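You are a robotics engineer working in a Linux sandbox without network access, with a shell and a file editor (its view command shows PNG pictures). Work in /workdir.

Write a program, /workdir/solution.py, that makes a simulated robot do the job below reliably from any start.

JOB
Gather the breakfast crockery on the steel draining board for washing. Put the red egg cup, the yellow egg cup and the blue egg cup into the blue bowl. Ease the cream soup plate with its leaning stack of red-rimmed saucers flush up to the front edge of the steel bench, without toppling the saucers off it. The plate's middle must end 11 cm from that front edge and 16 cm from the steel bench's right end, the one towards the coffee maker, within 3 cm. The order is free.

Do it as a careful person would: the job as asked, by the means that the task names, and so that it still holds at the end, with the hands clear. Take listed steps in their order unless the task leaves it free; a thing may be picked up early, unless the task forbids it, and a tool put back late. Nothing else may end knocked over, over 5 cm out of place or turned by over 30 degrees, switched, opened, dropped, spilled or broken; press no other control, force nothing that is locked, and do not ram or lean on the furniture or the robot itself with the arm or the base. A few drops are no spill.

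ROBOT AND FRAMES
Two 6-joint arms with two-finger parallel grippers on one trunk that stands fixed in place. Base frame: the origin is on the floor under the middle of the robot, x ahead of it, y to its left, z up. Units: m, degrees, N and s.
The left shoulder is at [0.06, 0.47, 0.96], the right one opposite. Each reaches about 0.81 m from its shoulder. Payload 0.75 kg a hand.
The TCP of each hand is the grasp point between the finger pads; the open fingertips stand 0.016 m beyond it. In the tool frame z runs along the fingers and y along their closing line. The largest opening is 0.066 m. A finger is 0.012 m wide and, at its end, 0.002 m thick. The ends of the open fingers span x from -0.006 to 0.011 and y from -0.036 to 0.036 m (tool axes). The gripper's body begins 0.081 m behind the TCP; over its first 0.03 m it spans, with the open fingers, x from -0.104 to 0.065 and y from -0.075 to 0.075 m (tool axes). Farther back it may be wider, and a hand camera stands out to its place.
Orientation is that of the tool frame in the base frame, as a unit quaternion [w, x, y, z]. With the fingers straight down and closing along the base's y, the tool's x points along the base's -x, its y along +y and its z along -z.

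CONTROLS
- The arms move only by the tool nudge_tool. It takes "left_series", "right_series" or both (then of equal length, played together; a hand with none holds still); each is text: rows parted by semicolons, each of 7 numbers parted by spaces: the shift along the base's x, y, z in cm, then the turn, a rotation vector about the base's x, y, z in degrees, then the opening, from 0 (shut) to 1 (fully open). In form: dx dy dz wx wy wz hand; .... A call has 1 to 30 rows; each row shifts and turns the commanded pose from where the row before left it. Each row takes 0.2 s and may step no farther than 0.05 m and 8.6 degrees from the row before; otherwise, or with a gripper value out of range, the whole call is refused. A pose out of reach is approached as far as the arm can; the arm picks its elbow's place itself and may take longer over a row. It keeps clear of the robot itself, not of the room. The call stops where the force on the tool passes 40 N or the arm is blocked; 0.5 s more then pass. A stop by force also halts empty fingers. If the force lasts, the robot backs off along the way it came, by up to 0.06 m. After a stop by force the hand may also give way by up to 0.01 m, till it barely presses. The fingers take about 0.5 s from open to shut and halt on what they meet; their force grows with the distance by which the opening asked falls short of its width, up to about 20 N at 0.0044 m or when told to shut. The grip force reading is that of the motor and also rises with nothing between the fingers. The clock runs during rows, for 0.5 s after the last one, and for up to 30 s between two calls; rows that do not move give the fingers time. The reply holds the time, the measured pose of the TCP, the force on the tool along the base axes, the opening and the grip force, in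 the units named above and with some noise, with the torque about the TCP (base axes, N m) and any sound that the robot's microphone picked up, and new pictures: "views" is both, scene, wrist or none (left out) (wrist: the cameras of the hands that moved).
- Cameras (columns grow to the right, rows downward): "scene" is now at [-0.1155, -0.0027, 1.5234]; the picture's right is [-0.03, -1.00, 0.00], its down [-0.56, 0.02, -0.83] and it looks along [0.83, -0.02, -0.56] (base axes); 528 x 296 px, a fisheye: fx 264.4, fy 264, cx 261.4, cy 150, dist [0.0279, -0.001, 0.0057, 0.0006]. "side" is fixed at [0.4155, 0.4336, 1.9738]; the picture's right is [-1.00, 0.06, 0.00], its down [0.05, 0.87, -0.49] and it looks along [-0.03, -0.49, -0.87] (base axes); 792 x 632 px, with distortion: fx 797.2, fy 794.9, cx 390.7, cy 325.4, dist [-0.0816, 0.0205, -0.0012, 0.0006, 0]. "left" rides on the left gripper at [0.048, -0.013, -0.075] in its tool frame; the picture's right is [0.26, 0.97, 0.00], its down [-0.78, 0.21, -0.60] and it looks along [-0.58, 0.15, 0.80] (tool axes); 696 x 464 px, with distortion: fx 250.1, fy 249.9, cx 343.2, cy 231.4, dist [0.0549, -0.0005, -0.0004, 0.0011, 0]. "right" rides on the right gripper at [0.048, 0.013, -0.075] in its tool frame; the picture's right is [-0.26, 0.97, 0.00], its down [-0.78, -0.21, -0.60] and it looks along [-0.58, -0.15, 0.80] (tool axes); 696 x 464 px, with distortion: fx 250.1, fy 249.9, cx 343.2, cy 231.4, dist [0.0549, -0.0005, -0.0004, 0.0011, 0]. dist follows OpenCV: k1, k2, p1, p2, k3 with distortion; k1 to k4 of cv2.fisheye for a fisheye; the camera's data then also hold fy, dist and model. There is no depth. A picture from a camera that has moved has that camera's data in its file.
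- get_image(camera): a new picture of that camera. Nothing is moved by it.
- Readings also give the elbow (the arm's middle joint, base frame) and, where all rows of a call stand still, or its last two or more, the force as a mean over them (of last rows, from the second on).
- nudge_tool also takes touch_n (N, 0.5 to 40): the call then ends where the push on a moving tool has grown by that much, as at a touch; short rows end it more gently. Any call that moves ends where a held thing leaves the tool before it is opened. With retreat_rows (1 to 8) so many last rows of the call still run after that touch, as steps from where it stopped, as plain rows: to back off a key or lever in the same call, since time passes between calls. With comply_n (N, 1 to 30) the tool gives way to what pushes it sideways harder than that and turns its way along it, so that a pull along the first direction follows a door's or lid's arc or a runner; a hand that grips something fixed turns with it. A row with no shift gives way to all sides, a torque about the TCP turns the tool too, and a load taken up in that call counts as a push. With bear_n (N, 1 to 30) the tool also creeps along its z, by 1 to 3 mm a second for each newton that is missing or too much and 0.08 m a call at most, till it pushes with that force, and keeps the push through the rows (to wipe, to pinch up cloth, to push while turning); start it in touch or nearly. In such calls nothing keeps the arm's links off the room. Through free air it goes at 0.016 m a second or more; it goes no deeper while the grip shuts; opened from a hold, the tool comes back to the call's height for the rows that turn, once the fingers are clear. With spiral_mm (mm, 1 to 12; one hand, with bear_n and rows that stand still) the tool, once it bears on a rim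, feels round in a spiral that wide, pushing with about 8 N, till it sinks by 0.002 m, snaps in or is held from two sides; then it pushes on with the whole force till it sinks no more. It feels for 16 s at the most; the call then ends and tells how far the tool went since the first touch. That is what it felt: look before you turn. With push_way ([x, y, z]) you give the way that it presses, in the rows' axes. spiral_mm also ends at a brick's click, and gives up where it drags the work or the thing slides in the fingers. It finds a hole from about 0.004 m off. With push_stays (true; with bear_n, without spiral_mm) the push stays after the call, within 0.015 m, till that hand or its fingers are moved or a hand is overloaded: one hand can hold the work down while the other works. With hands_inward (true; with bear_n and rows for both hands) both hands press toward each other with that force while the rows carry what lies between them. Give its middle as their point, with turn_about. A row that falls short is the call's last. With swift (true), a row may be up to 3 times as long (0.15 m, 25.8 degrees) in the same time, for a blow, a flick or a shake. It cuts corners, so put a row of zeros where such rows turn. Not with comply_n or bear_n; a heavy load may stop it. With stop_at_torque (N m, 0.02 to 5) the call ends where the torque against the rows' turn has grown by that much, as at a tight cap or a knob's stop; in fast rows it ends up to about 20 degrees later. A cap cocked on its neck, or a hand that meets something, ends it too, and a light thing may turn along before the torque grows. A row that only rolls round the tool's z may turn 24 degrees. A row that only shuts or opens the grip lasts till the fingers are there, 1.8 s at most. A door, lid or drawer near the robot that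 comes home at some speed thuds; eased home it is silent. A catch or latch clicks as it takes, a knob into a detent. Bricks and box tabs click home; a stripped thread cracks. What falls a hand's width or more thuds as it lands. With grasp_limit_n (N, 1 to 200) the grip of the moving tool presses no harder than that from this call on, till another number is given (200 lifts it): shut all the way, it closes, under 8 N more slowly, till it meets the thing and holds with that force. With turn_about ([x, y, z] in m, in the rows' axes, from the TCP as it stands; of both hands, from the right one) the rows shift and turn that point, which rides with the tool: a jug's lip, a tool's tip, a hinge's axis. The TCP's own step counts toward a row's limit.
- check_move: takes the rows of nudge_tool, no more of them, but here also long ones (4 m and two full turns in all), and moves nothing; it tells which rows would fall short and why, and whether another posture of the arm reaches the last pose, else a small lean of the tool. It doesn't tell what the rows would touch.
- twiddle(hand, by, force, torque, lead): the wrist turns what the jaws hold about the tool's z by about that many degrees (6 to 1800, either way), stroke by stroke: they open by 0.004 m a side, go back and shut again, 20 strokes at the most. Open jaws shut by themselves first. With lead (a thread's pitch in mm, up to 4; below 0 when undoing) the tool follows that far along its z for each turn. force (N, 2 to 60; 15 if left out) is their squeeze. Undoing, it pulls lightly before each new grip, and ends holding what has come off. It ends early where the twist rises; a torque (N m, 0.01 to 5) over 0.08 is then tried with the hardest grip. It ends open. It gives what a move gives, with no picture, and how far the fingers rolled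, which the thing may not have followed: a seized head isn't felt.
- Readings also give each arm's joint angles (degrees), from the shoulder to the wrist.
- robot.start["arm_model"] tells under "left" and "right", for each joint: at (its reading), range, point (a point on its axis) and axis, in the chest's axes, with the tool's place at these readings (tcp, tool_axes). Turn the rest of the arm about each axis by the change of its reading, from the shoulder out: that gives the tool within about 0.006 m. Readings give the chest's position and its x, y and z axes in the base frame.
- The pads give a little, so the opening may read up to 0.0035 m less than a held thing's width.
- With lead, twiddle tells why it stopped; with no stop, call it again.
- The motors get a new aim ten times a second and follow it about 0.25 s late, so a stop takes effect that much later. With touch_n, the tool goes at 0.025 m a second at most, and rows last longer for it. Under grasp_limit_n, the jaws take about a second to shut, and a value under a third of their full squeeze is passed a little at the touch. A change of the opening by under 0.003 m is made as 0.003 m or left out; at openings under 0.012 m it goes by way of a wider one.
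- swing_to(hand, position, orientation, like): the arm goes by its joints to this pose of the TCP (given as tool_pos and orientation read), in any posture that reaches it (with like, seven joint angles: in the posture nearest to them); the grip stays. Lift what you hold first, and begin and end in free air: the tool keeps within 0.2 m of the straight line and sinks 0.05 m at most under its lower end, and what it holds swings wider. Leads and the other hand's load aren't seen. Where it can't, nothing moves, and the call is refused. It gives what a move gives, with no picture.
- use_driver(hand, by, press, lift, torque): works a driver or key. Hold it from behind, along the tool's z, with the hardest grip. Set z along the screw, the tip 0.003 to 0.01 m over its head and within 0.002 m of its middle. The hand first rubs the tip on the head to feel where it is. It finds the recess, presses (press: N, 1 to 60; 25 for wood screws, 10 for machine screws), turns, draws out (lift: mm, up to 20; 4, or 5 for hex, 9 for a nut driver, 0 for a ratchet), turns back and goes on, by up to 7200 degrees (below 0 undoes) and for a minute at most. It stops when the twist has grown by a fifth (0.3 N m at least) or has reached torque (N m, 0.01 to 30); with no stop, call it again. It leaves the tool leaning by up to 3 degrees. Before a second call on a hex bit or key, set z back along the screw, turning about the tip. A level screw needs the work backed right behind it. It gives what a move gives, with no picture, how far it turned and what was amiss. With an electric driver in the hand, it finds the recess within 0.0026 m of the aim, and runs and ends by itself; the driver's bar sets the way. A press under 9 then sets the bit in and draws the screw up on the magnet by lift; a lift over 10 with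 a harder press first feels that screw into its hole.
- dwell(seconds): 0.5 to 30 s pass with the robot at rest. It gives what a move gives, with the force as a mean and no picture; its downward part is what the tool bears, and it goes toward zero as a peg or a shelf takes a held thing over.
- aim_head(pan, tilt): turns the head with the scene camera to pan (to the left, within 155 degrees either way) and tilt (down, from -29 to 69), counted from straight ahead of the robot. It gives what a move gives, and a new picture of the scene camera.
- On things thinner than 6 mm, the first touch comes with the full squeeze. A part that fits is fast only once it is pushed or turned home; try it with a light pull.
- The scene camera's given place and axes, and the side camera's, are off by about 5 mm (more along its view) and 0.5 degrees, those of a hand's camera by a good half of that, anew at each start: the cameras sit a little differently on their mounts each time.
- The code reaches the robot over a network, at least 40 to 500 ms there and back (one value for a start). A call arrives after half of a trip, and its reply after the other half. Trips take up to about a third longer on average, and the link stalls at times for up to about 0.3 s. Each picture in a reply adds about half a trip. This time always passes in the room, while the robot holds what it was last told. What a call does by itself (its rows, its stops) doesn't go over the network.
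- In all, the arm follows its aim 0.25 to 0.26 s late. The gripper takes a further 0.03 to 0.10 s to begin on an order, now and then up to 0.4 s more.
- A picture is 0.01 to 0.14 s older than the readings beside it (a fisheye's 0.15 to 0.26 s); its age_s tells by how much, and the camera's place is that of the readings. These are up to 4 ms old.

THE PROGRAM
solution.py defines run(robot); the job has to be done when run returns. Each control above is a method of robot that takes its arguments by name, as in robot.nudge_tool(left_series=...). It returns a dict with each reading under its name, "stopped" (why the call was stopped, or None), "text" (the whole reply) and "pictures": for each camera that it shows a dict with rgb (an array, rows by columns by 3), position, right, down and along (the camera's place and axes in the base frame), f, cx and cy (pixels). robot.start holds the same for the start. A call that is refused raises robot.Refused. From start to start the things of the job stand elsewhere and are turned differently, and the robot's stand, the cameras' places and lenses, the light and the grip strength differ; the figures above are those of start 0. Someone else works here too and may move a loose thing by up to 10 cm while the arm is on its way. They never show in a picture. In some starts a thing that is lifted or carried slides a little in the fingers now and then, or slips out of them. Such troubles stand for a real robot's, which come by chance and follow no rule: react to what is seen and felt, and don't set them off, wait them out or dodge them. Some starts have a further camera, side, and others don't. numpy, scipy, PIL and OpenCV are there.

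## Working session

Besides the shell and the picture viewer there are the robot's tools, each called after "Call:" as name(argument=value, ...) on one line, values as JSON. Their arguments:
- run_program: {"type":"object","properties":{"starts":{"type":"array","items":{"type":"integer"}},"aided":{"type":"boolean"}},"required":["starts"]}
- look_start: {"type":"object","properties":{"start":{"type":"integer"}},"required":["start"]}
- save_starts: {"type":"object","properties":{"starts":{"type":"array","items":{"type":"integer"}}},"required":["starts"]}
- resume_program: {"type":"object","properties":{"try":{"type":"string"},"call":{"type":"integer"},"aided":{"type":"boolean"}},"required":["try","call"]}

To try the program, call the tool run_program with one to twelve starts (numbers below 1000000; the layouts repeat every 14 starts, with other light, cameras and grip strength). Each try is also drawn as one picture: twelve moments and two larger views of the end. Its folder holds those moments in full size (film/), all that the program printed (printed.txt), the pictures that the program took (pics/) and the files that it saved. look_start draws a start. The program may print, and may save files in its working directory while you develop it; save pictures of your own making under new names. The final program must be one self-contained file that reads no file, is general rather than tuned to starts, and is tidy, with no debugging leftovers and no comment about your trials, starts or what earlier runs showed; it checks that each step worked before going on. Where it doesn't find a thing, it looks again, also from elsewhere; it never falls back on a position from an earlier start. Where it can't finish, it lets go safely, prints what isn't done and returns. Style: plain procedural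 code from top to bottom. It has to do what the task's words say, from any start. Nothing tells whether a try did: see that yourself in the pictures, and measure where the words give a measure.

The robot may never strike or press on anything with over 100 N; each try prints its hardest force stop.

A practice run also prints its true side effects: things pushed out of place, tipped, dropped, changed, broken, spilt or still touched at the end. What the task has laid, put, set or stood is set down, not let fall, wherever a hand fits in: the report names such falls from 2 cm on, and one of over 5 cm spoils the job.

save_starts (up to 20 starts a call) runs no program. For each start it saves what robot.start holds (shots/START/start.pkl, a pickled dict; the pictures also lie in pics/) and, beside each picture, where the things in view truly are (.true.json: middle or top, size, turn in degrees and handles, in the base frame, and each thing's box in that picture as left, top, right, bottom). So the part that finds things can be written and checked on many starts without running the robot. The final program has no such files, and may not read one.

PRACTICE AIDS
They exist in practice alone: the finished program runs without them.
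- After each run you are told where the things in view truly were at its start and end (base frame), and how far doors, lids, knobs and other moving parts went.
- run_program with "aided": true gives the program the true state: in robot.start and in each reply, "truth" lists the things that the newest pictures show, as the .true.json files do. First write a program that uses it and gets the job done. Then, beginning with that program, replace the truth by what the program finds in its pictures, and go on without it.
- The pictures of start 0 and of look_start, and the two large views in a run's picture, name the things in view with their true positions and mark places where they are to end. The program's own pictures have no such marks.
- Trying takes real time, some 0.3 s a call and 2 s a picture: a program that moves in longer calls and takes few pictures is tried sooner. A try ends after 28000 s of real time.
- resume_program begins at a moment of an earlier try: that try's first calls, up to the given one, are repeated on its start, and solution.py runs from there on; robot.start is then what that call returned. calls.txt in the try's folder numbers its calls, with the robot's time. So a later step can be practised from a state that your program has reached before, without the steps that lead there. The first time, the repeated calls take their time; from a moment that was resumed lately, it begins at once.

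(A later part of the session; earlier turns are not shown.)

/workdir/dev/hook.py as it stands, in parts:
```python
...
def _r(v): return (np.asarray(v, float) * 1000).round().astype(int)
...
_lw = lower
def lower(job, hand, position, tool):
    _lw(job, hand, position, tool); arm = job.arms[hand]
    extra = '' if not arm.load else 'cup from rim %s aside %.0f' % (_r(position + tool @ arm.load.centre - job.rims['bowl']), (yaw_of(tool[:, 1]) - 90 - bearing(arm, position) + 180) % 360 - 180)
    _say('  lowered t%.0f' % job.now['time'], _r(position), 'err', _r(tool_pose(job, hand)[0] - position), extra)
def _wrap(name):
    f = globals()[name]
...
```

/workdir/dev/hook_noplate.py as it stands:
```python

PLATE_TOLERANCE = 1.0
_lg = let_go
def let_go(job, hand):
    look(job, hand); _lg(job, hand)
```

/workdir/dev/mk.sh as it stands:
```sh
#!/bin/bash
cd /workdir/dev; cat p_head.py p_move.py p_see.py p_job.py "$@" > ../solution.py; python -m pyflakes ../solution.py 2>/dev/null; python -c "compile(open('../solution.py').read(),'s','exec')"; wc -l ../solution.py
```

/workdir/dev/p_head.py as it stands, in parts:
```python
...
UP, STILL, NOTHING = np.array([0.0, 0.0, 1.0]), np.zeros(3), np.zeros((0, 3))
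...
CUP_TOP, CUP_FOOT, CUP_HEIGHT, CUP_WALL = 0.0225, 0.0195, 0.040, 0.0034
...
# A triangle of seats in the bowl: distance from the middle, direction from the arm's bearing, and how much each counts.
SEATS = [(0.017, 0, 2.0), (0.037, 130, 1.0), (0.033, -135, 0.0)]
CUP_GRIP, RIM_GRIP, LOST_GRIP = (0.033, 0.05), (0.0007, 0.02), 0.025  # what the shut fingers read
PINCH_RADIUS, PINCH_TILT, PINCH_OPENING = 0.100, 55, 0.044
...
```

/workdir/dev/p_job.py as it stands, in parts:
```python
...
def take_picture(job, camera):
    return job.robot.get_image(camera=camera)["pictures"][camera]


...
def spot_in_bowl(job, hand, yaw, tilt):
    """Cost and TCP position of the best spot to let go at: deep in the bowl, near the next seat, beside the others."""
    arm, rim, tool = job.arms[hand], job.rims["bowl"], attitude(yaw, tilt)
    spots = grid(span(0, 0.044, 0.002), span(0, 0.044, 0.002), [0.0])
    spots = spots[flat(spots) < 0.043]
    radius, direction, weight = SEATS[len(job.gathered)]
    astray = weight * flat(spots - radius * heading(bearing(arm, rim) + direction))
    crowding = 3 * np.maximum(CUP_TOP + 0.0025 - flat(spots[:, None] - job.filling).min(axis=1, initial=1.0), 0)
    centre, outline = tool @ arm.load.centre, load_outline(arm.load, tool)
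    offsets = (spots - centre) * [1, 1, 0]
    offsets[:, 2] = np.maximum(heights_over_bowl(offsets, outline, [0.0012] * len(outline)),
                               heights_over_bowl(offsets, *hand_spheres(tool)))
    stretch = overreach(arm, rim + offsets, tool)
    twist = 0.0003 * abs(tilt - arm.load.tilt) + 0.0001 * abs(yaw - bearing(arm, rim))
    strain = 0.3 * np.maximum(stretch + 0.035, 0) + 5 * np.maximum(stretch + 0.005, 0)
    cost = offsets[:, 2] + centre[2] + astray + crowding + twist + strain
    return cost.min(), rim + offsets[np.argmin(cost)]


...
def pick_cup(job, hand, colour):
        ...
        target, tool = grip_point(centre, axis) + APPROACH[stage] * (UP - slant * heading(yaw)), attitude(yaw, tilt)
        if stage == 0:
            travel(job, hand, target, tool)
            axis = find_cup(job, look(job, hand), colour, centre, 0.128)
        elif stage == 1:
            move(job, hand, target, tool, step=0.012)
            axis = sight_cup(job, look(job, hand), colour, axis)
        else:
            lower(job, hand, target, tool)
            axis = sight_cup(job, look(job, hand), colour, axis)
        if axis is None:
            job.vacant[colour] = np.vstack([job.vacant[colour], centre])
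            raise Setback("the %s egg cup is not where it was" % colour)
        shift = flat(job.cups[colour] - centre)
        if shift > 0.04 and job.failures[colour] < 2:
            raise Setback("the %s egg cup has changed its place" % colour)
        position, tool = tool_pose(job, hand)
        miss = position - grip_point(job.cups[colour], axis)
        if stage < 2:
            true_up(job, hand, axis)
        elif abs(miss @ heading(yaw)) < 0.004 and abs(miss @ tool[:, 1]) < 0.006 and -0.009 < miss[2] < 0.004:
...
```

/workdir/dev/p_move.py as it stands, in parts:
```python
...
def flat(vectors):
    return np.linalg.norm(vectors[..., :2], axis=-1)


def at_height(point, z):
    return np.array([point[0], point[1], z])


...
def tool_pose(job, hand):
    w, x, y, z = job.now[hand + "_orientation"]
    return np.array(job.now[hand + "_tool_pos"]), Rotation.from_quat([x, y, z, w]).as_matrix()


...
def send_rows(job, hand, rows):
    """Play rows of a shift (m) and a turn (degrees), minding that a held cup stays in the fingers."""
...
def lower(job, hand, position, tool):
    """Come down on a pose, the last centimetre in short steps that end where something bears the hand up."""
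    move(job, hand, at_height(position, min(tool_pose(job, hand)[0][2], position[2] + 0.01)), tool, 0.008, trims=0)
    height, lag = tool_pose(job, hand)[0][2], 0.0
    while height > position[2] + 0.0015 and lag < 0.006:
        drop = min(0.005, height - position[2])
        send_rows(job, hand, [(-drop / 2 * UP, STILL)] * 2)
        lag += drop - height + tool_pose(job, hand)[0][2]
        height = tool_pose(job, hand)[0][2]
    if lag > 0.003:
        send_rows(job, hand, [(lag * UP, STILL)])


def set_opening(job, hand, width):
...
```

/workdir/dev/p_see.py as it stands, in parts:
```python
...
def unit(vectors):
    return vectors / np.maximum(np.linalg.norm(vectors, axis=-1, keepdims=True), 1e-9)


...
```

Call:
run_program(starts=[6,10,8,11,12,3], aided=true)

```text
start 6: the program ran to its end; ended at 229 s after 125 calls; force stops 0; side effects: none; picture: runs/021_start6/film.png
truly, at the start (base frame, m): egg cup middle [0.414, -0.16, 0.92], turned -127.0 degrees; bowl middle [0.588, 0.014, 0.932], turned 141.0 degrees; egg cup middle [0.43, 0.026, 0.92], turned -71.0 degrees; egg cup middle [0.406, -0.072, 0.92], turned 74.0 degrees; soup plate middle [0.6, -0.2, 0.92], turned -90.0 degrees; steel draining board top [0.55, -0.13, 0.9], turned -90.0 degrees; coffee maker switch middle [0.524, -0.436, 1.01], turned to -0.0 degrees (shut 0.0, open 24.0); saucer middle [0.605, -0.211, 0.925], turned -90.0 degrees; saucer middle [0.6, -0.206, 0.916], turned -90.0 degrees; small jar middle [0.43, -0.428, 0.851], turned -90.0 degrees; coffee maker middle [0.504, -0.555, 1.076], turned -136.0 degrees; filter holder middle [0.444, -0.621, 1.15], turned -116.0 degrees; coffee maker water arm with the filter lid middle [0.465, -0.6, 1.228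], turned to 0.0 degrees (shut 0.0, open 75.0); pull-out bread board middle [0.591, -0.147, 0.836], slid to 0.0 (shut 0.0, open 0.32)
truly, at the end (base frame, m): egg cup middle [0.545, 0.045, 0.953], turned -98.0 degrees; bowl middle [0.578, 0.025, 0.932], turned 146.0 degrees; egg cup middle [0.589, 0.047, 0.939], turned -81.0 degrees; egg cup middle [0.582, 0.007, 0.928], turned 103.0 degrees; soup plate middle [0.6, -0.2, 0.92], turned -90.0 degrees; steel draining board top [0.55, -0.13, 0.9], turned -90.0 degrees; filter holder middle [0.444, -0.621, 1.15], turned -116.0 degrees; coffee maker switch middle [0.524, -0.436, 1.01], turned to -0.0 degrees (shut 0.0, open 24.0); coffee maker water arm with the filter lid middle [0.465, -0.6, 1.228], turned to 0.0 degrees (shut 0.0, open 75.0); small jar middle [0.43, -0.428, 0.851], turned -90.0 degrees; coffee jug middle [0.446, -0.628, 1.024], turned -104.0 degrees; coffee maker middle [0.504, -0.555, 1.076], turned -136.0 degrees
truly, parts that move: coffee maker switch turns from 0 (shut) to 24 (open) degrees: -0 at the start, -0 to -0 on the way, -0 at the end; coffee maker water arm with the filter lid turns from 0 (shut) to 75 (open) degrees: 0 at the start, 0 to 0 on the way, 0 at the end; pull-out bread board slides from 0 (shut) to 320 (open) mm: 0 at the start, 0 to 0 on the way, 0 at the end; dishwasher power button slides from 0 (shut) to 4 (open) mm: -0 at the start, -0 to -0 on the way, -0 at the end; top sink bench drawer slides from 0 (shut) to 380 (open) mm: 0 at the start, 0 to 0 on the way, 0 at the end; second sink bench drawer slides from 0 (shut) to 380 (open) mm: 0 at the start, 0 to 0 on the way, 0 at the end; tap spout turns from -50 (shut) to 50 (open) degrees: 18 at the start, 18 to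 18 on the way, 18 at the end; dishwasher start button slides from 0 (shut) to 4 (open) mm: -0 at the start, -0 to -0 on the way, -0 at the end
Setback: the red egg cup has changed its place
Done.

start 10: the program ran to its end; ended at 238 s after 116 calls; force stops 0; side effects: none; picture: runs/021_start10/film.png
truly, at the start (base frame, m): egg cup middle [0.354, -0.152, 0.92], turned 106.0 degrees; bowl middle [0.621, 0.074, 0.932], turned 72.0 degrees; egg cup middle [0.487, 0.067, 0.92], turned -11.0 degrees; egg cup middle [0.368, -0.03, 0.92], turned -76.0 degrees; soup plate middle [0.55, -0.15, 0.92], turned -90.0 degrees; steel draining board top [0.5, -0.08, 0.9], turned -90.0 degrees; coffee maker switch middle [0.474, -0.386, 1.01], turned to -0.0 degrees (shut 0.0, open 24.0); saucer middle [0.555, -0.161, 0.925], turned -90.0 degrees; saucer middle [0.55, -0.156, 0.916], turned -90.0 degrees; small jar middle [0.38, -0.378, 0.851], turned -90.0 degrees; pull-out bread board middle [0.541, -0.097, 0.836], slid to 0.0 (shut 0.0, open 0.32); coffee maker middle [0.454, -0.505, 1.076], turned -136.0 degrees
truly, at the end (base frame, m): egg cup middle [0.581, 0.071, 0.949], turned 123.0 degrees; bowl middle [0.617, 0.074, 0.932], turned 68.0 degrees; egg cup middle [0.624, 0.058, 0.928], turned -2.0 degrees; egg cup middle [0.609, 0.102, 0.937], turned -65.0 degrees; soup plate middle [0.55, -0.15, 0.92], turned -90.0 degrees; steel draining board top [0.5, -0.08, 0.9], turned -90.0 degrees; filter holder middle [0.394, -0.571, 1.15], turned -116.0 degrees; coffee maker water arm with the filter lid middle [0.415, -0.55, 1.228], turned to 0.0 degrees (shut 0.0, open 75.0); coffee maker switch middle [0.474, -0.386, 1.01], turned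 to -0.0 degrees (shut 0.0, open 24.0); coffee jug middle [0.396, -0.578, 1.024], turned -104.0 degrees; small jar middle [0.38, -0.378, 0.851], turned -90.0 degrees; coffee maker middle [0.454, -0.505, 1.076], turned -136.0 degrees; dishwasher power button middle [0.296, -0.383, 0.757], slid to -0.0 (shut 0.0, open 0.004); dishwasher start button middle [0.296, -0.455, 0.757], slid to -0.0 (shut 0.0, open 0.004)
truly, parts that move: coffee maker switch turns from 0 (shut) to 24 (open) degrees: -0 at the start, -0 to -0 on the way, -0 at the end; pull-out bread board slides from 0 (shut) to 320 (open) mm: 0 at the start, 0 to 0 on the way, 0 at the end; coffee maker water arm with the filter lid turns from 0 (shut) to 75 (open) degrees: 0 at the start, 0 to 0 on the way, 0 at the end; dishwasher power button slides from 0 (shut) to 4 (open) mm: -0 at the start, -0 to -0 on the way, -0 at the end; dishwasher start button slides from 0 (shut) to 4 (open) mm: -0 at the start, -0 to -0 on the way, -0 at the end; top sink bench drawer slides from 0 (shut) to 380 (open) mm: 0 at the start, 0 to 0 on the way, 0 at the end; tap spout turns from -50 (shut) to 50 (open) degrees: 18 at the start, 18 to 18 on the way, 18 at the end; second sink bench drawer slides from 0 (shut) to 380 (open) mm: 0 at the start, 0 to 0 on the way, 0 at the end
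Done.

start 8: the program ran to its end; ended at 200 s after 107 calls; force stops 0; side effects: none; picture: runs/021_start8/film.png
truly, at the start (base frame, m): egg cup middle [0.325, -0.041, 0.92], turned 28.0 degrees; bowl middle [0.425, 0.097, 0.932], turned -94.0 degrees; egg cup middle [0.277, 0.134, 0.92], turned 80.0 degrees; egg cup middle [0.278, 0.061, 0.92], turned 44.0 degrees; soup plate middle [0.5, -0.1, 0.92], turned -90.0 degrees; steel draining board top [0.45, -0.03, 0.9], turned -90.0 degrees; saucer middle [0.505, -0.111, 0.925], turned -90.0 degrees; saucer middle [0.5, -0.106, 0.916], turned -90.0 degrees; coffee maker switch middle [0.424, -0.336, 1.01], turned to -0.0 degrees (shut 0.0, open 24.0); pull-out bread board middle [0.491, -0.046, 0.836], slid to 0.0 (shut 0.0, open 0.32); small jar middle [0.33, -0.328, 0.851], turned -90.0 degrees; coffee maker middle [0.404, -0.455, 1.076], turned -136.0 degrees; coffee maker water arm with the filter lid middle [0.365, -0.5, 1.228], turned to 0.0 degrees (shut 0.0, open 75.0); filter holder middle [0.344, -0.521, 1.15], turned -116.0 degrees; sink squeegee middle [0.695, -0.001, 1.001], turned -90.0 degrees; top sink bench drawer middle [0.458, -0.046, 0.745], slid to 0.0 (shut 0.0, open 0.38)
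truly, at the end (base frame, m): egg cup middle [0.427, 0.081, 0.927], turned 40.0 degrees; bowl middle [0.415, 0.094, 0.932], turned -94.0 degrees; egg cup middle [0.387, 0.091, 0.943], turned 65.0 degrees; egg cup middle [0.417, 0.123, 0.942], turned 124.0 degrees; soup plate middle [0.5, -0.1, 0.92], turned -90.0 degrees; steel draining board top [0.45, -0.03, 0.9], turned -90.0 degrees; filter holder middle [0.344, -0.521, 1.15], turned -116.0 degrees; coffee maker water arm with the filter lid middle [0.365, -0.5, 1.228], turned to 0.0 degrees (shut 0.0, open 75.0); coffee jug middle [0.346, -0.528, 1.024], turned -104.0 degrees; coffee maker switch middle [0.424, -0.336, 1.01], turned to -0.0 degrees (shut 0.0, open 24.0); coffee maker middle [0.404, -0.455, 1.076], turned -136.0 degrees; small jar middle [0.33, -0.328, 0.851], turned -90.0 degrees; coffee maker tank lid middle [0.526, -0.438, 1.274], turned to 100.0 degrees (shut 0.0, open 105.0); dishwasher power button middle [0.246, -0.333, 0.757], slid to -0.0 (shut 0.0, open 0.004); dishwasher start button middle [0.246, -0.405, 0.757], slid to -0.0 (shut 0.0, open 0.004); kettle switch middle [0.318, -0.432, 1.536], turned to 0.0 degrees (shut 0.0, open 14.0)
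truly, parts that move: coffee maker switch turns from 0 (shut) to 24 (open) degrees: -0 at the start, -0 to -0 on the way, -0 at the end; pull-out bread board slides from 0 (shut) to 320 (open) mm: 0 at the start, 0 to 0 on the way, 0 at the end; coffee maker water arm with the filter lid turns from 0 (shut) to 75 (open) degrees: 0 at the start, 0 to 0 on the way, 0 at the end; top sink bench drawer slides from 0 (shut) to 380 (open) mm: 0 at the start, 0 to 0 on the way, 0 at the end; coffee maker tank lid turns from 0 (shut) to 105 (open) degrees: 100 at the start, 100 to 100 on the way, 100 at the end; dishwasher power button slides from 0 (shut) to 4 (open) mm: -0 at the start, -0 to -0 on the way, -0 at the end; dishwasher start button slides from 0 (shut) to 4 (open) mm: -0 at the start, -0 to -0 on the way, -0 at the end; kettle switch turns from 0 (shut) to 14 (open) degrees: 0 at the start, 0 to 0 on the way, 0 at the end
Setback: the red egg cup has changed its place
Done.

start 11: the program ran to its end; ended at 220 s after 129 calls; force stops 0; side effects: egg cup was let fall 2 cm into its place; picture: runs/021_start11/film.png
truly, at the start (base frame, m): egg cup middle [0.34, -0.259, 0.92], turned -143.0 degrees; bowl middle [0.504, 0.085, 0.932], turned -178.0 degrees; egg cup middle [0.322, 0.094, 0.92], turned 155.0 degrees; egg cup middle [0.389, -0.117, 0.92], turned -105.0 degrees; soup plate middle [0.55, -0.15, 0.92], turned -90.0 degrees; steel draining board top [0.5, -0.08, 0.9], turned -90.0 degrees; coffee maker switch middle [0.474, -0.386, 1.01], turned to -0.0 degrees (shut 0.0, open 24.0); saucer middle [0.555, -0.161, 0.925], turned -90.0 degrees; saucer middle [0.55, -0.156, 0.916], turned -90.0 degrees; small jar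 middle [0.38, -0.378, 0.851], turned -90.0 degrees; coffee maker middle [0.454, -0.505, 1.076], turned -136.0 degrees; filter holder middle [0.394, -0.571, 1.15], turned -116.0 degrees; coffee maker water arm with the filter lid middle [0.415, -0.55, 1.228], turned to 0.0 degrees (shut 0.0, open 75.0); coffee jug middle [0.396, -0.578, 1.024], turned -104.0 degrees; pull-out bread board middle [0.541, -0.096, 0.836], slid to 0.0 (shut 0.0, open 0.32); coffee maker tank lid middle [0.576, -0.488, 1.274], turned to 100.0 degrees (shut 0.0, open 105.0)
truly, at the end (base frame, m): egg cup middle [0.467, 0.095, 0.946], turned -107.0 degrees; bowl middle [0.499, 0.096, 0.932], turned -179.0 degrees; egg cup middle [0.505, 0.079, 0.927], turned 174.0 degrees; egg cup middle [0.503, 0.126, 0.939], turned -62.0 degrees; soup plate middle [0.55, -0.15, 0.92], turned -90.0 degrees; steel draining board top [0.5, -0.08, 0.9], turned -90.0 degrees; filter holder middle [0.394, -0.571, 1.15], turned -116.0 degrees; coffee maker water arm with the filter lid middle [0.415, -0.55, 1.228], turned to 0.0 degrees (shut 0.0, open 75.0); coffee maker switch middle [0.474, -0.386, 1.01], turned to -0.0 degrees (shut 0.0, open 24.0); coffee jug middle [0.396, -0.578, 1.024], turned -104.0 degrees; small jar middle [0.38, -0.378, 0.851], turned -90.0 degrees; coffee maker middle [0.454, -0.505, 1.076], turned -136.0 degrees; dishwasher power button middle [0.296, -0.383, 0.757], slid to -0.0 (shut 0.0, open 0.004); kettle switch middle [0.368, -0.482, 1.536], turned to 0.0 degrees (shut 0.0, open 14.0)
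truly, parts that move: coffee maker switch turns from 0 (shut) to 24 (open) degrees: -0 at the start, -0 to -0 on the way, -0 at the end; coffee maker water arm with the filter lid turns from 0 (shut) to 75 (open) degrees: 0 at the start, 0 to 0 on the way, 0 at the end; pull-out bread board slides from 0 (shut) to 320 (open) mm: 0 at the start, 0 to 0 on the way, 0 at the end; coffee maker tank lid turns from 0 (shut) to 105 (open) degrees: 100 at the start, 100 to 100 on the way, 100 at the end; dishwasher power button slides from 0 (shut) to 4 (open) mm: -0 at the start, -0 to -0 on the way, -0 at the end; dishwasher start button slides from 0 (shut) to 4 (open) mm: -0 at the start, -0 to -0 on the way, -0 at the end; top sink bench drawer slides from 0 (shut) to 380 (open) mm: 0 at the start, 0 to 0 on the way, 0 at the end; second sink bench drawer slides from 0 (shut) to 380 (open) mm: 0 at the start, 0 to 0 on the way, 0 at the end
Setback: the blue egg cup is not where it was
Done.

start 12: the program ran to its end; ended at 177 s after 96 calls; force stops 0; side effects: none; picture: runs/021_start12/film.png
truly, at the start (base frame, m): egg cup middle [0.345, -0.101, 0.92], turned -177.0 degrees; bowl middle [0.578, 0.078, 0.932], turned -77.0 degrees; egg cup middle [0.33, 0.105, 0.92], turned 120.0 degrees; egg cup middle [0.451, 0.021, 0.92], turned 72.0 degrees; soup plate middle [0.55, -0.15, 0.92], turned -90.0 degrees; steel draining board top [0.5, -0.08, 0.9], turned -90.0 degrees; saucer middle [0.555, -0.161, 0.925], turned -90.0 degrees; coffee maker switch middle [0.474, -0.386, 1.01], turned to -0.0 degrees (shut 0.0, open 24.0); saucer middle [0.55, -0.156, 0.916], turned -90.0 degrees; small jar middle [0.38, -0.378, 0.851], turned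 -90.0 degrees; pull-out bread board middle [0.541, -0.096, 0.836], slid to 0.0 (shut 0.0, open 0.32); coffee maker middle [0.454, -0.505, 1.076], turned -136.0 degrees
truly, at the end (base frame, m): egg cup middle [0.544, 0.079, 0.947], turned -144.0 degrees; bowl middle [0.575, 0.087, 0.932], turned -92.0 degrees; egg cup middle [0.584, 0.074, 0.926], turned 115.0 degrees; egg cup middle [0.573, 0.116, 0.941], turned 60.0 degrees; soup plate middle [0.55, -0.15, 0.92], turned -90.0 degrees; steel draining board top [0.5, -0.08, 0.9], turned -90.0 degrees; filter holder middle [0.394, -0.571, 1.15], turned -116.0 degrees; coffee maker water arm with the filter lid middle [0.415, -0.55, 1.228], turned to 0.0 degrees (shut 0.0, open 75.0); coffee maker switch middle [0.474, -0.386, 1.01], turned to -0.0 degrees (shut 0.0, open 24.0); coffee jug middle [0.396, -0.578, 1.024], turned -104.0 degrees; small jar middle [0.38, -0.378, 0.851], turned -90.0 degrees; coffee maker middle [0.454, -0.505, 1.076], turned -136.0 degrees; dishwasher power button middle [0.296, -0.383, 0.757], slid to -0.0 (shut 0.0, open 0.004); dishwasher start button middle [0.296, -0.455, 0.757], slid to -0.0 (shut 0.0, open 0.004)
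truly, parts that move: coffee maker switch turns from 0 (shut) to 24 (open) degrees: -0 at the start, -0 to -0 on the way, -0 at the end; pull-out bread board slides from 0 (shut) to 320 (open) mm: 0 at the start, 0 to 0 on the way, 0 at the end; coffee maker water arm with the filter lid turns from 0 (shut) to 75 (open) degrees: 0 at the start, 0 to 0 on the way, 0 at the end; dishwasher power button slides from 0 (shut) to 4 (open) mm: -0 at the start, -0 to -0 on the way, -0 at the end; dishwasher start button slides from 0 (shut) to 4 (open) mm: -0 at the start, -0 to -0 on the way, -0 at the end; top sink bench drawer slides from 0 (shut) to 380 (open) mm: 0 at the start, 0 to 0 on the way, 0 at the end; second sink bench drawer slides from 0 (shut) to 380 (open) mm: 0 at the start, 0 to 0 on the way, 0 at the end; dishwasher water valve turns from 0 (shut) to 90 (open) degrees: 0 at the start, 0 to 0 on the way, 0 at the end
Done.

start 3: the program ran to its end; ended at 236 s after 102 calls; force stops 0; side effects: none; picture: runs/021_start3/film.png
truly, at the start (base frame, m): egg cup middle [0.296, -0.1, 0.92], turned -81.0 degrees; bowl middle [0.555, 0.105, 0.932], turned 179.0 degrees; egg cup middle [0.347, 0.138, 0.92], turned -159.0 degrees; egg cup middle [0.283, 0.033, 0.92], turned 67.0 degrees; soup plate middle [0.5, -0.1, 0.92], turned -90.0 degrees; steel draining board top [0.45, -0.03, 0.9], turned -90.0 degrees; coffee maker switch middle [0.424, -0.336, 1.01], turned to -0.0 degrees (shut 0.0, open 24.0); saucer middle [0.505, -0.111, 0.925], turned -90.0 degrees; saucer middle [0.5, -0.106, 0.916], turned -90.0 degrees; small jar middle [0.33, -0.328, 0.851], turned -90.0 degrees; coffee maker middle [0.404, -0.455, 1.076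], turned -136.0 degrees; coffee maker water arm with the filter lid middle [0.365, -0.5, 1.228], turned to 0.0 degrees (shut 0.0, open 75.0); filter holder middle [0.344, -0.521, 1.15], turned -116.0 degrees; pull-out bread board middle [0.491, -0.046, 0.836], slid to 0.0 (shut 0.0, open 0.32); coffee jug middle [0.346, -0.528, 1.024], turned -104.0 degrees; coffee maker tank lid middle [0.526, -0.438, 1.274], turned to 100.0 degrees (shut 0.0, open 105.0)
truly, at the end (base frame, m): egg cup middle [0.529, 0.092, 0.942], turned -11.0 degrees; bowl middle [0.552, 0.106, 0.932], turned 176.0 degrees; egg cup middle [0.554, 0.131, 0.94], turned -150.0 degrees; egg cup middle [0.569, 0.093, 0.929], turned 77.0 degrees; soup plate middle [0.5, -0.1, 0.92], turned -90.0 degrees; steel draining board top [0.45, -0.03, 0.9], turned -90.0 degrees; filter holder middle [0.344, -0.521, 1.15], turned -116.0 degrees; coffee maker water arm with the filter lid middle [0.365, -0.5, 1.228], turned to 0.0 degrees (shut 0.0, open 75.0); coffee maker switch middle [0.424, -0.336, 1.01], turned to -0.0 degrees (shut 0.0, open 24.0); coffee jug middle [0.346, -0.528, 1.024], turned -104.0 degrees; coffee maker middle [0.404, -0.455, 1.076], turned -136.0 degrees; coffee maker tank lid middle [0.526, -0.438, 1.274], turned to 100.0 degrees (shut 0.0, open 105.0); dishwasher power button middle [0.246, -0.333, 0.757], slid to -0.0 (shut 0.0, open 0.004); dishwasher start button middle [0.246, -0.405, 0.757], slid to -0.0 (shut 0.0, open 0.004); kettle switch middle [0.318, -0.432, 1.536], turned to 0.0 degrees (shut 0.0, open 14.0)
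truly, parts that move: coffee maker switch turns from 0 (shut) to 24 (open) degrees: -0 at the start, -0 to -0 on the way, -0 at the end; coffee maker water arm with the filter lid turns from 0 (shut) to 75 (open) degrees: 0 at the start, 0 to 0 on the way, 0 at the end; pull-out bread board slides from 0 (shut) to 320 (open) mm: 0 at the start, 0 to 0 on the way, 0 at the end; coffee maker tank lid turns from 0 (shut) to 105 (open) degrees: 100 at the start, 100 to 100 on the way, 100 at the end; dishwasher power button slides from 0 (shut) to 4 (open) mm: -0 at the start, -0 to -0 on the way, -0 at the end; dishwasher start button slides from 0 (shut) to 4 (open) mm: -0 at the start, -0 to -0 on the way, -0 at the end; kettle switch turns from 0 (shut) to 14 (open) degrees: 0 at the start, 0 to 0 on the way, 0 at the end; top sink bench drawer slides from 0 (shut) to 380 (open) mm: 0 at the start, 0 to 0 on the way, 0 at the end
Setback: the red egg cup has changed its place
Done.
```

```bash
cd /workdir/dev; python t33.py 021; for s in 6 10 8 11 12 3; do echo == $s; awk '/cup from rim/{l=$0; getline; getline; print l; print $0}' ../runs/021_start$s/verbose.txt | sed 's/sa\?u\[[^]]*\]\(\/[0-9]*\)\?//g;s/sou\[[^]]*\]//;s/  */ /g;s/\[ /[/g' | awk '/^ lowered/{printf "%s",$0; next} {print}' | cut -c1-200; done; grep -n -B14 -A3 '!!' ../runs/021_start11/verbose.txt | sed 's/sa\?u\[[^]]*\]\(\/[0-9]*\)\?//g;s/sou\[[^]]*\]//;s/  */ /g;s/\[ /[/g' | cut -c1-170
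```

```text
021.3     R612 (r18 a -16 z928 t11) (r24 a 141 z938 t14) sep 156 | (r21 a  -2 z929 t19) (r25 a 121 z940 t15) (r27 a-113 z942 t12) mv 6 6
021.8     R521 (r15 a -13 z925 t 3) (r27 a 140 z941 t 9) sep 153 | (r18 a  -2 z927 t10) (r29 a 132 z942 t10) (r28 a-128 z943 t 3) mv 1 11
021.11    R583 (r16 a -28 z926 t 6) (r30 a 142 z938 t29) sep 170 | (r18 a -31 z927 t 9) (r30 a 122 z939 t34) (r32 a-138 z946 t 5) mv 10 7
021.12    R641 (r15 a -17 z925 t 2) (r28 a 134 z941 t18) sep 151 | (r16 a -19 z926 t 5) (r29 a 130 z941 t26) (r32 a-129 z947 t 5) mv 9 4
021.10    R684 (r17 a -38 z926 t 7) (r29 a 147 z938 t28) sep 175 | (r17 a -31 z928 t11) (r29 a 141 z937 t28) (r36 a-140 z949 t28) mv 4 5
021.6     R690 (r17 a -36 z927 t11) (r25 a 114 z938 t 8) sep 150 | (r18 a -37 z928 t13) (r25 a 104 z939 t16) (r39 a-171 z953 t11) mv 9 7
== 6
 lowered t51 [600 9 957] err [-2 0 -3] cup from rim [12 -10 -22] aside 0let_go left
 lowered t106 [585 61 977] err [0 1 1] cup from rim [0 40 1] aside -2let_go left
 lowered t159 [415 -5 934] err [0 0 5] cup from rim [-182 -34 -45] aside 0let_go right
 lowered t201 [553 54 969] err [-1 -1 2] cup from rim [-34 22 -5] aside 0let_go left
== 10
 lowered t41 [635 66 956] err [-1 2 0] cup from rim [14 -10 -23] aside -1let_go left
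 lowered t107 [614 116 980] err [1 0 0] cup from rim [-4 38 -8] aside -18let_go left
 lowered t161 [350 -3 935] err [0 -2 0] cup from rim [-262 -76 -44] aside 0let_go right
 lowered t206 [578 70 981] err [0 0 0] cup from rim [-40 -10 -1] aside 2let_go left
== 8
 lowered t54 [436 89 948] err [1 2 -1] cup from rim [12 -12 -32] aside -0let_go left
 lowered t114 [429 139 981] err [-2 0 1] cup from rim [4 40 0] aside -3let_go left
 lowered t172 [387 92 980] err [-1 0 0] cup from rim [-40 -8 1] aside 4let_go left
== 11
 lowered t32 [516 66 948] err [-2 -2 0] cup from rim [12 -10 -33] aside 1let_go left
 lowered t90 [498 118 982] err [-1 1 1] cup from rim [0 40 -2] aside -1let_go left
 lowered t140 [355 3 935] err [-1 1 2] cup from rim [-149 -98 -45] aside 0let_go right
 lowered t194 [466 88 979] err [-3 0 0] cup from rim [-38 2 -5] aside 4let_go left
== 12
 lowered t34 [593 61 949] err [-3 0 -3] cup from rim [14 -10 -31] aside 1let_go left
 lowered t93 [570 119 974] err [0 -1 1] cup from rim [-2 36 -12] aside -17let_go left
 lowered t150 [541 72 981] err [0 -1 1] cup from rim [-36 -10 -5] aside 4let_go left
== 3
 lowered t64 [572 98 945] err [-1 1 1] cup from rim [14 -10 -31] aside -1let_go left
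 lowered t130 [547 146 974] err [0 -1 0] cup from rim [-6 38 -4] aside -18let_go left
 lowered t202 [525 94 973] err [0 -1 1] cup from rim [-34 -18 -3] aside 33let_go left
107-let_go right
108- r t144 to [353 2 1025] tilt20 err [3 4 -6] F9 w65.9 
109- r t148 to [170 -330 1150] tilt0 err [3 4 18] F11 w65.9 
110- look 22 scene egg[353 9 920] bow[506 95 932] egg[512 80 926]/6 egg[500 124 938]/29 
111- scene True [285 -287] {'plate': [545, -139], 'bowl': [506, 105], 'blue': [350, 20]} [0.02, 0.15, 0.62] {'red', 'yellow'} way [-150 12]
112-pick_cup left blue
113- l t154 to [323 62 1036] tilt15 err [0 4 -10] F19 w65.9 
114- look 23 left egg[353 9 920] bow[506 95 932] egg[512 80 926]/6 egg[500 124 938]/29 
115- cup blue [350 -1 923] [-1. 1.] 0.93 err [-3 -10 3]
116- l t156 to [337 20 989] tilt15 err [1 -3 -3] F21 w65.9 
117- look 24 left egg[330 -86 920] bow[506 95 932] egg[512 80 926]/6 egg[500 124 938]/29 
118- cup blue [0 0 0] [0. 0.] 0.00 err [-330 86 -920]
119- cup blue [329 -85 919] [-0. -0.] 0.33 err [-1 1 -1]
120- cup blue [340 -115 903] [-39. 75.] 0.30 err [10 -29 -17]
121: !! the blue egg cup is not where it was
122- l t158 to [338 17 1025] tilt15 err [2 -3 -2] F11 w65.9 
123- l t162 to [220 420 1150] tilt0 err [2 -3 9] F9 w65.9 
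124- look 25 scene egg[329 -88 920] bow[506 95 932] egg[512 80 926]/6 egg[500 124 938]/29 
```

```bash
cd /workdir/dev && python - <<'EOF'
def sub(path, old, new):
    s = open(path).read()
    assert s.count(old) == 1, (path, old, s.count(old))
    open(path, 'w').write(s.replace(old, new))
sub('p_head.py', '''SEATS = [(0.017, 0, 2.0), (0.037, 130, 1.0), (0.033, -135, 0.0)]
''', '''SEATS = [(0.017, 0, 2.0), (0.031, 130, 1.0), (0.031, -135, 0.0)]
NESTLING = 0.007                        # by how much a cup follows the bowl's wall inwards, up to the others
''')
sub('p_job.py', '''    crowding = 3 * np.maximum(CUP_TOP + 0.0025 - flat(spots[:, None] - job.filling).min(axis=1, initial=1.0), 0)
''', '''    room = flat(spots[:, None] - job.filling).min(axis=1, initial=1.0)
    crowding = 3 * np.maximum(CUP_TOP + 0.0025 - NESTLING - room, 0)
''')
sub('p_job.py', '''        lower(job, hand, target, tool)
        if tool_pose(job, hand)[0][2] < target[2] + 0.012:
            break
        job.filling = np.vstack([job.filling, target + tool @ arm.load.centre - job.rims["bowl"]])
''', '''        spot = at_height(target + tool @ arm.load.centre - job.rims["bowl"], 0.0)
        for outward in (NESTLING, NESTLING / 2, 0.0):
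            if lower(job, hand, target + outward * (unit(spot) + 1.5 * UP), tool) > 0.006:
                break
        if tool_pose(job, hand)[0][2] < target[2] + 0.02:
            break
        job.filling = np.vstack([job.filling, spot])
''')
sub('p_move.py', '''    """Come down on a pose, the last centimetre in short steps that end where something bears the hand up."""
''', '''    """Come down on a pose in short steps that end where something bears the hand up; returns the height left."""
''')
sub('p_move.py', '''        send_rows(job, hand, [(lag * UP, STILL)])
''', '''        send_rows(job, hand, [(lag * UP, STILL)])
    return height - position[2]
''')
sub('hook.py', "    _lw(job, hand, position, tool); arm", "    left = _lw(job, hand, position, tool); arm")
sub('hook.py', "_r(tool_pose(job, hand)[0] - position), extra)\n", "_r(tool_pose(job, hand)[0] - position), extra); return left\n")
open('hook_noplate.py','w').write('''
PLATE_TOLERANCE = 1.0
_lg = let_go
def let_go(job, hand):
    take_picture(job, hand); _lg(job, hand)
''')
EOF
cat > n.sh <<'EOF'
#!/bin/bash
# bowl placements: plan, truth before release, truth after
python - "$@" <<'PY'
import sys,re,glob
for d in sorted(glob.glob('/workdir/runs/%s_*'%sys.argv[1])):
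    L=open(d+'/verbose.txt').read().split('\n'); print('==',d.split('/')[-1]); mode=None; errs=[]; bowl=None
    for i,l in enumerate(L):
        if l.startswith('set_in_bowl'): mode=1; errs=[]; first=None
        if l.startswith('set_on_bench'): mode=None
        num=lambda s:[int(x) for x in s.split()]
        if mode and l.startswith('  look') and 'bow' in l:
            b=num(re.search(r'bow\[([^]]*)\]',l).group(1)); first=first or b
            C=[(num(a),t) for a,t in re.findall(r'egg\[([^]]*)\](/\d+)?',l)]
            C=sorted([(c[2],round(((c[0]-b[0])**2+(c[1]-b[1])**2)**.5),t) for c,t in C if abs(c[0]-b[0])<60 and abs(c[1]-b[1])<60])
            s='b(%d,%d,%d)%s '%(b[0]-first[0],b[1]-first[1],b[2]-932,(re.search(r'bow\[[^]]*\](/\d+)?',l).group(1) or ''))+' '.join('z%d r%d%s'%c for c in C)
            if L[i+1].startswith('let_go'): print('  ',plan,'dz',errs,'held',s,end=''); mode=2
            elif mode==2: print(' ->',s); mode=None
        if mode==1 and 'cup from rim' in l:
            errs.append(num(re.search(r'err \[([^]]*)\]',l).group(1))[2]); plan=re.sub(' +',' ',l.split('cup from rim')[1]).replace(' aside','')
        if '!!' in l: print('  ',l)
PY
EOF
chmod +x n.sh; ./mk.sh hook.py hook_noplate.py; awk 'length>120{print FILENAME": "FNR}' p_*.py
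```

```text
1155 ../solution.py
```

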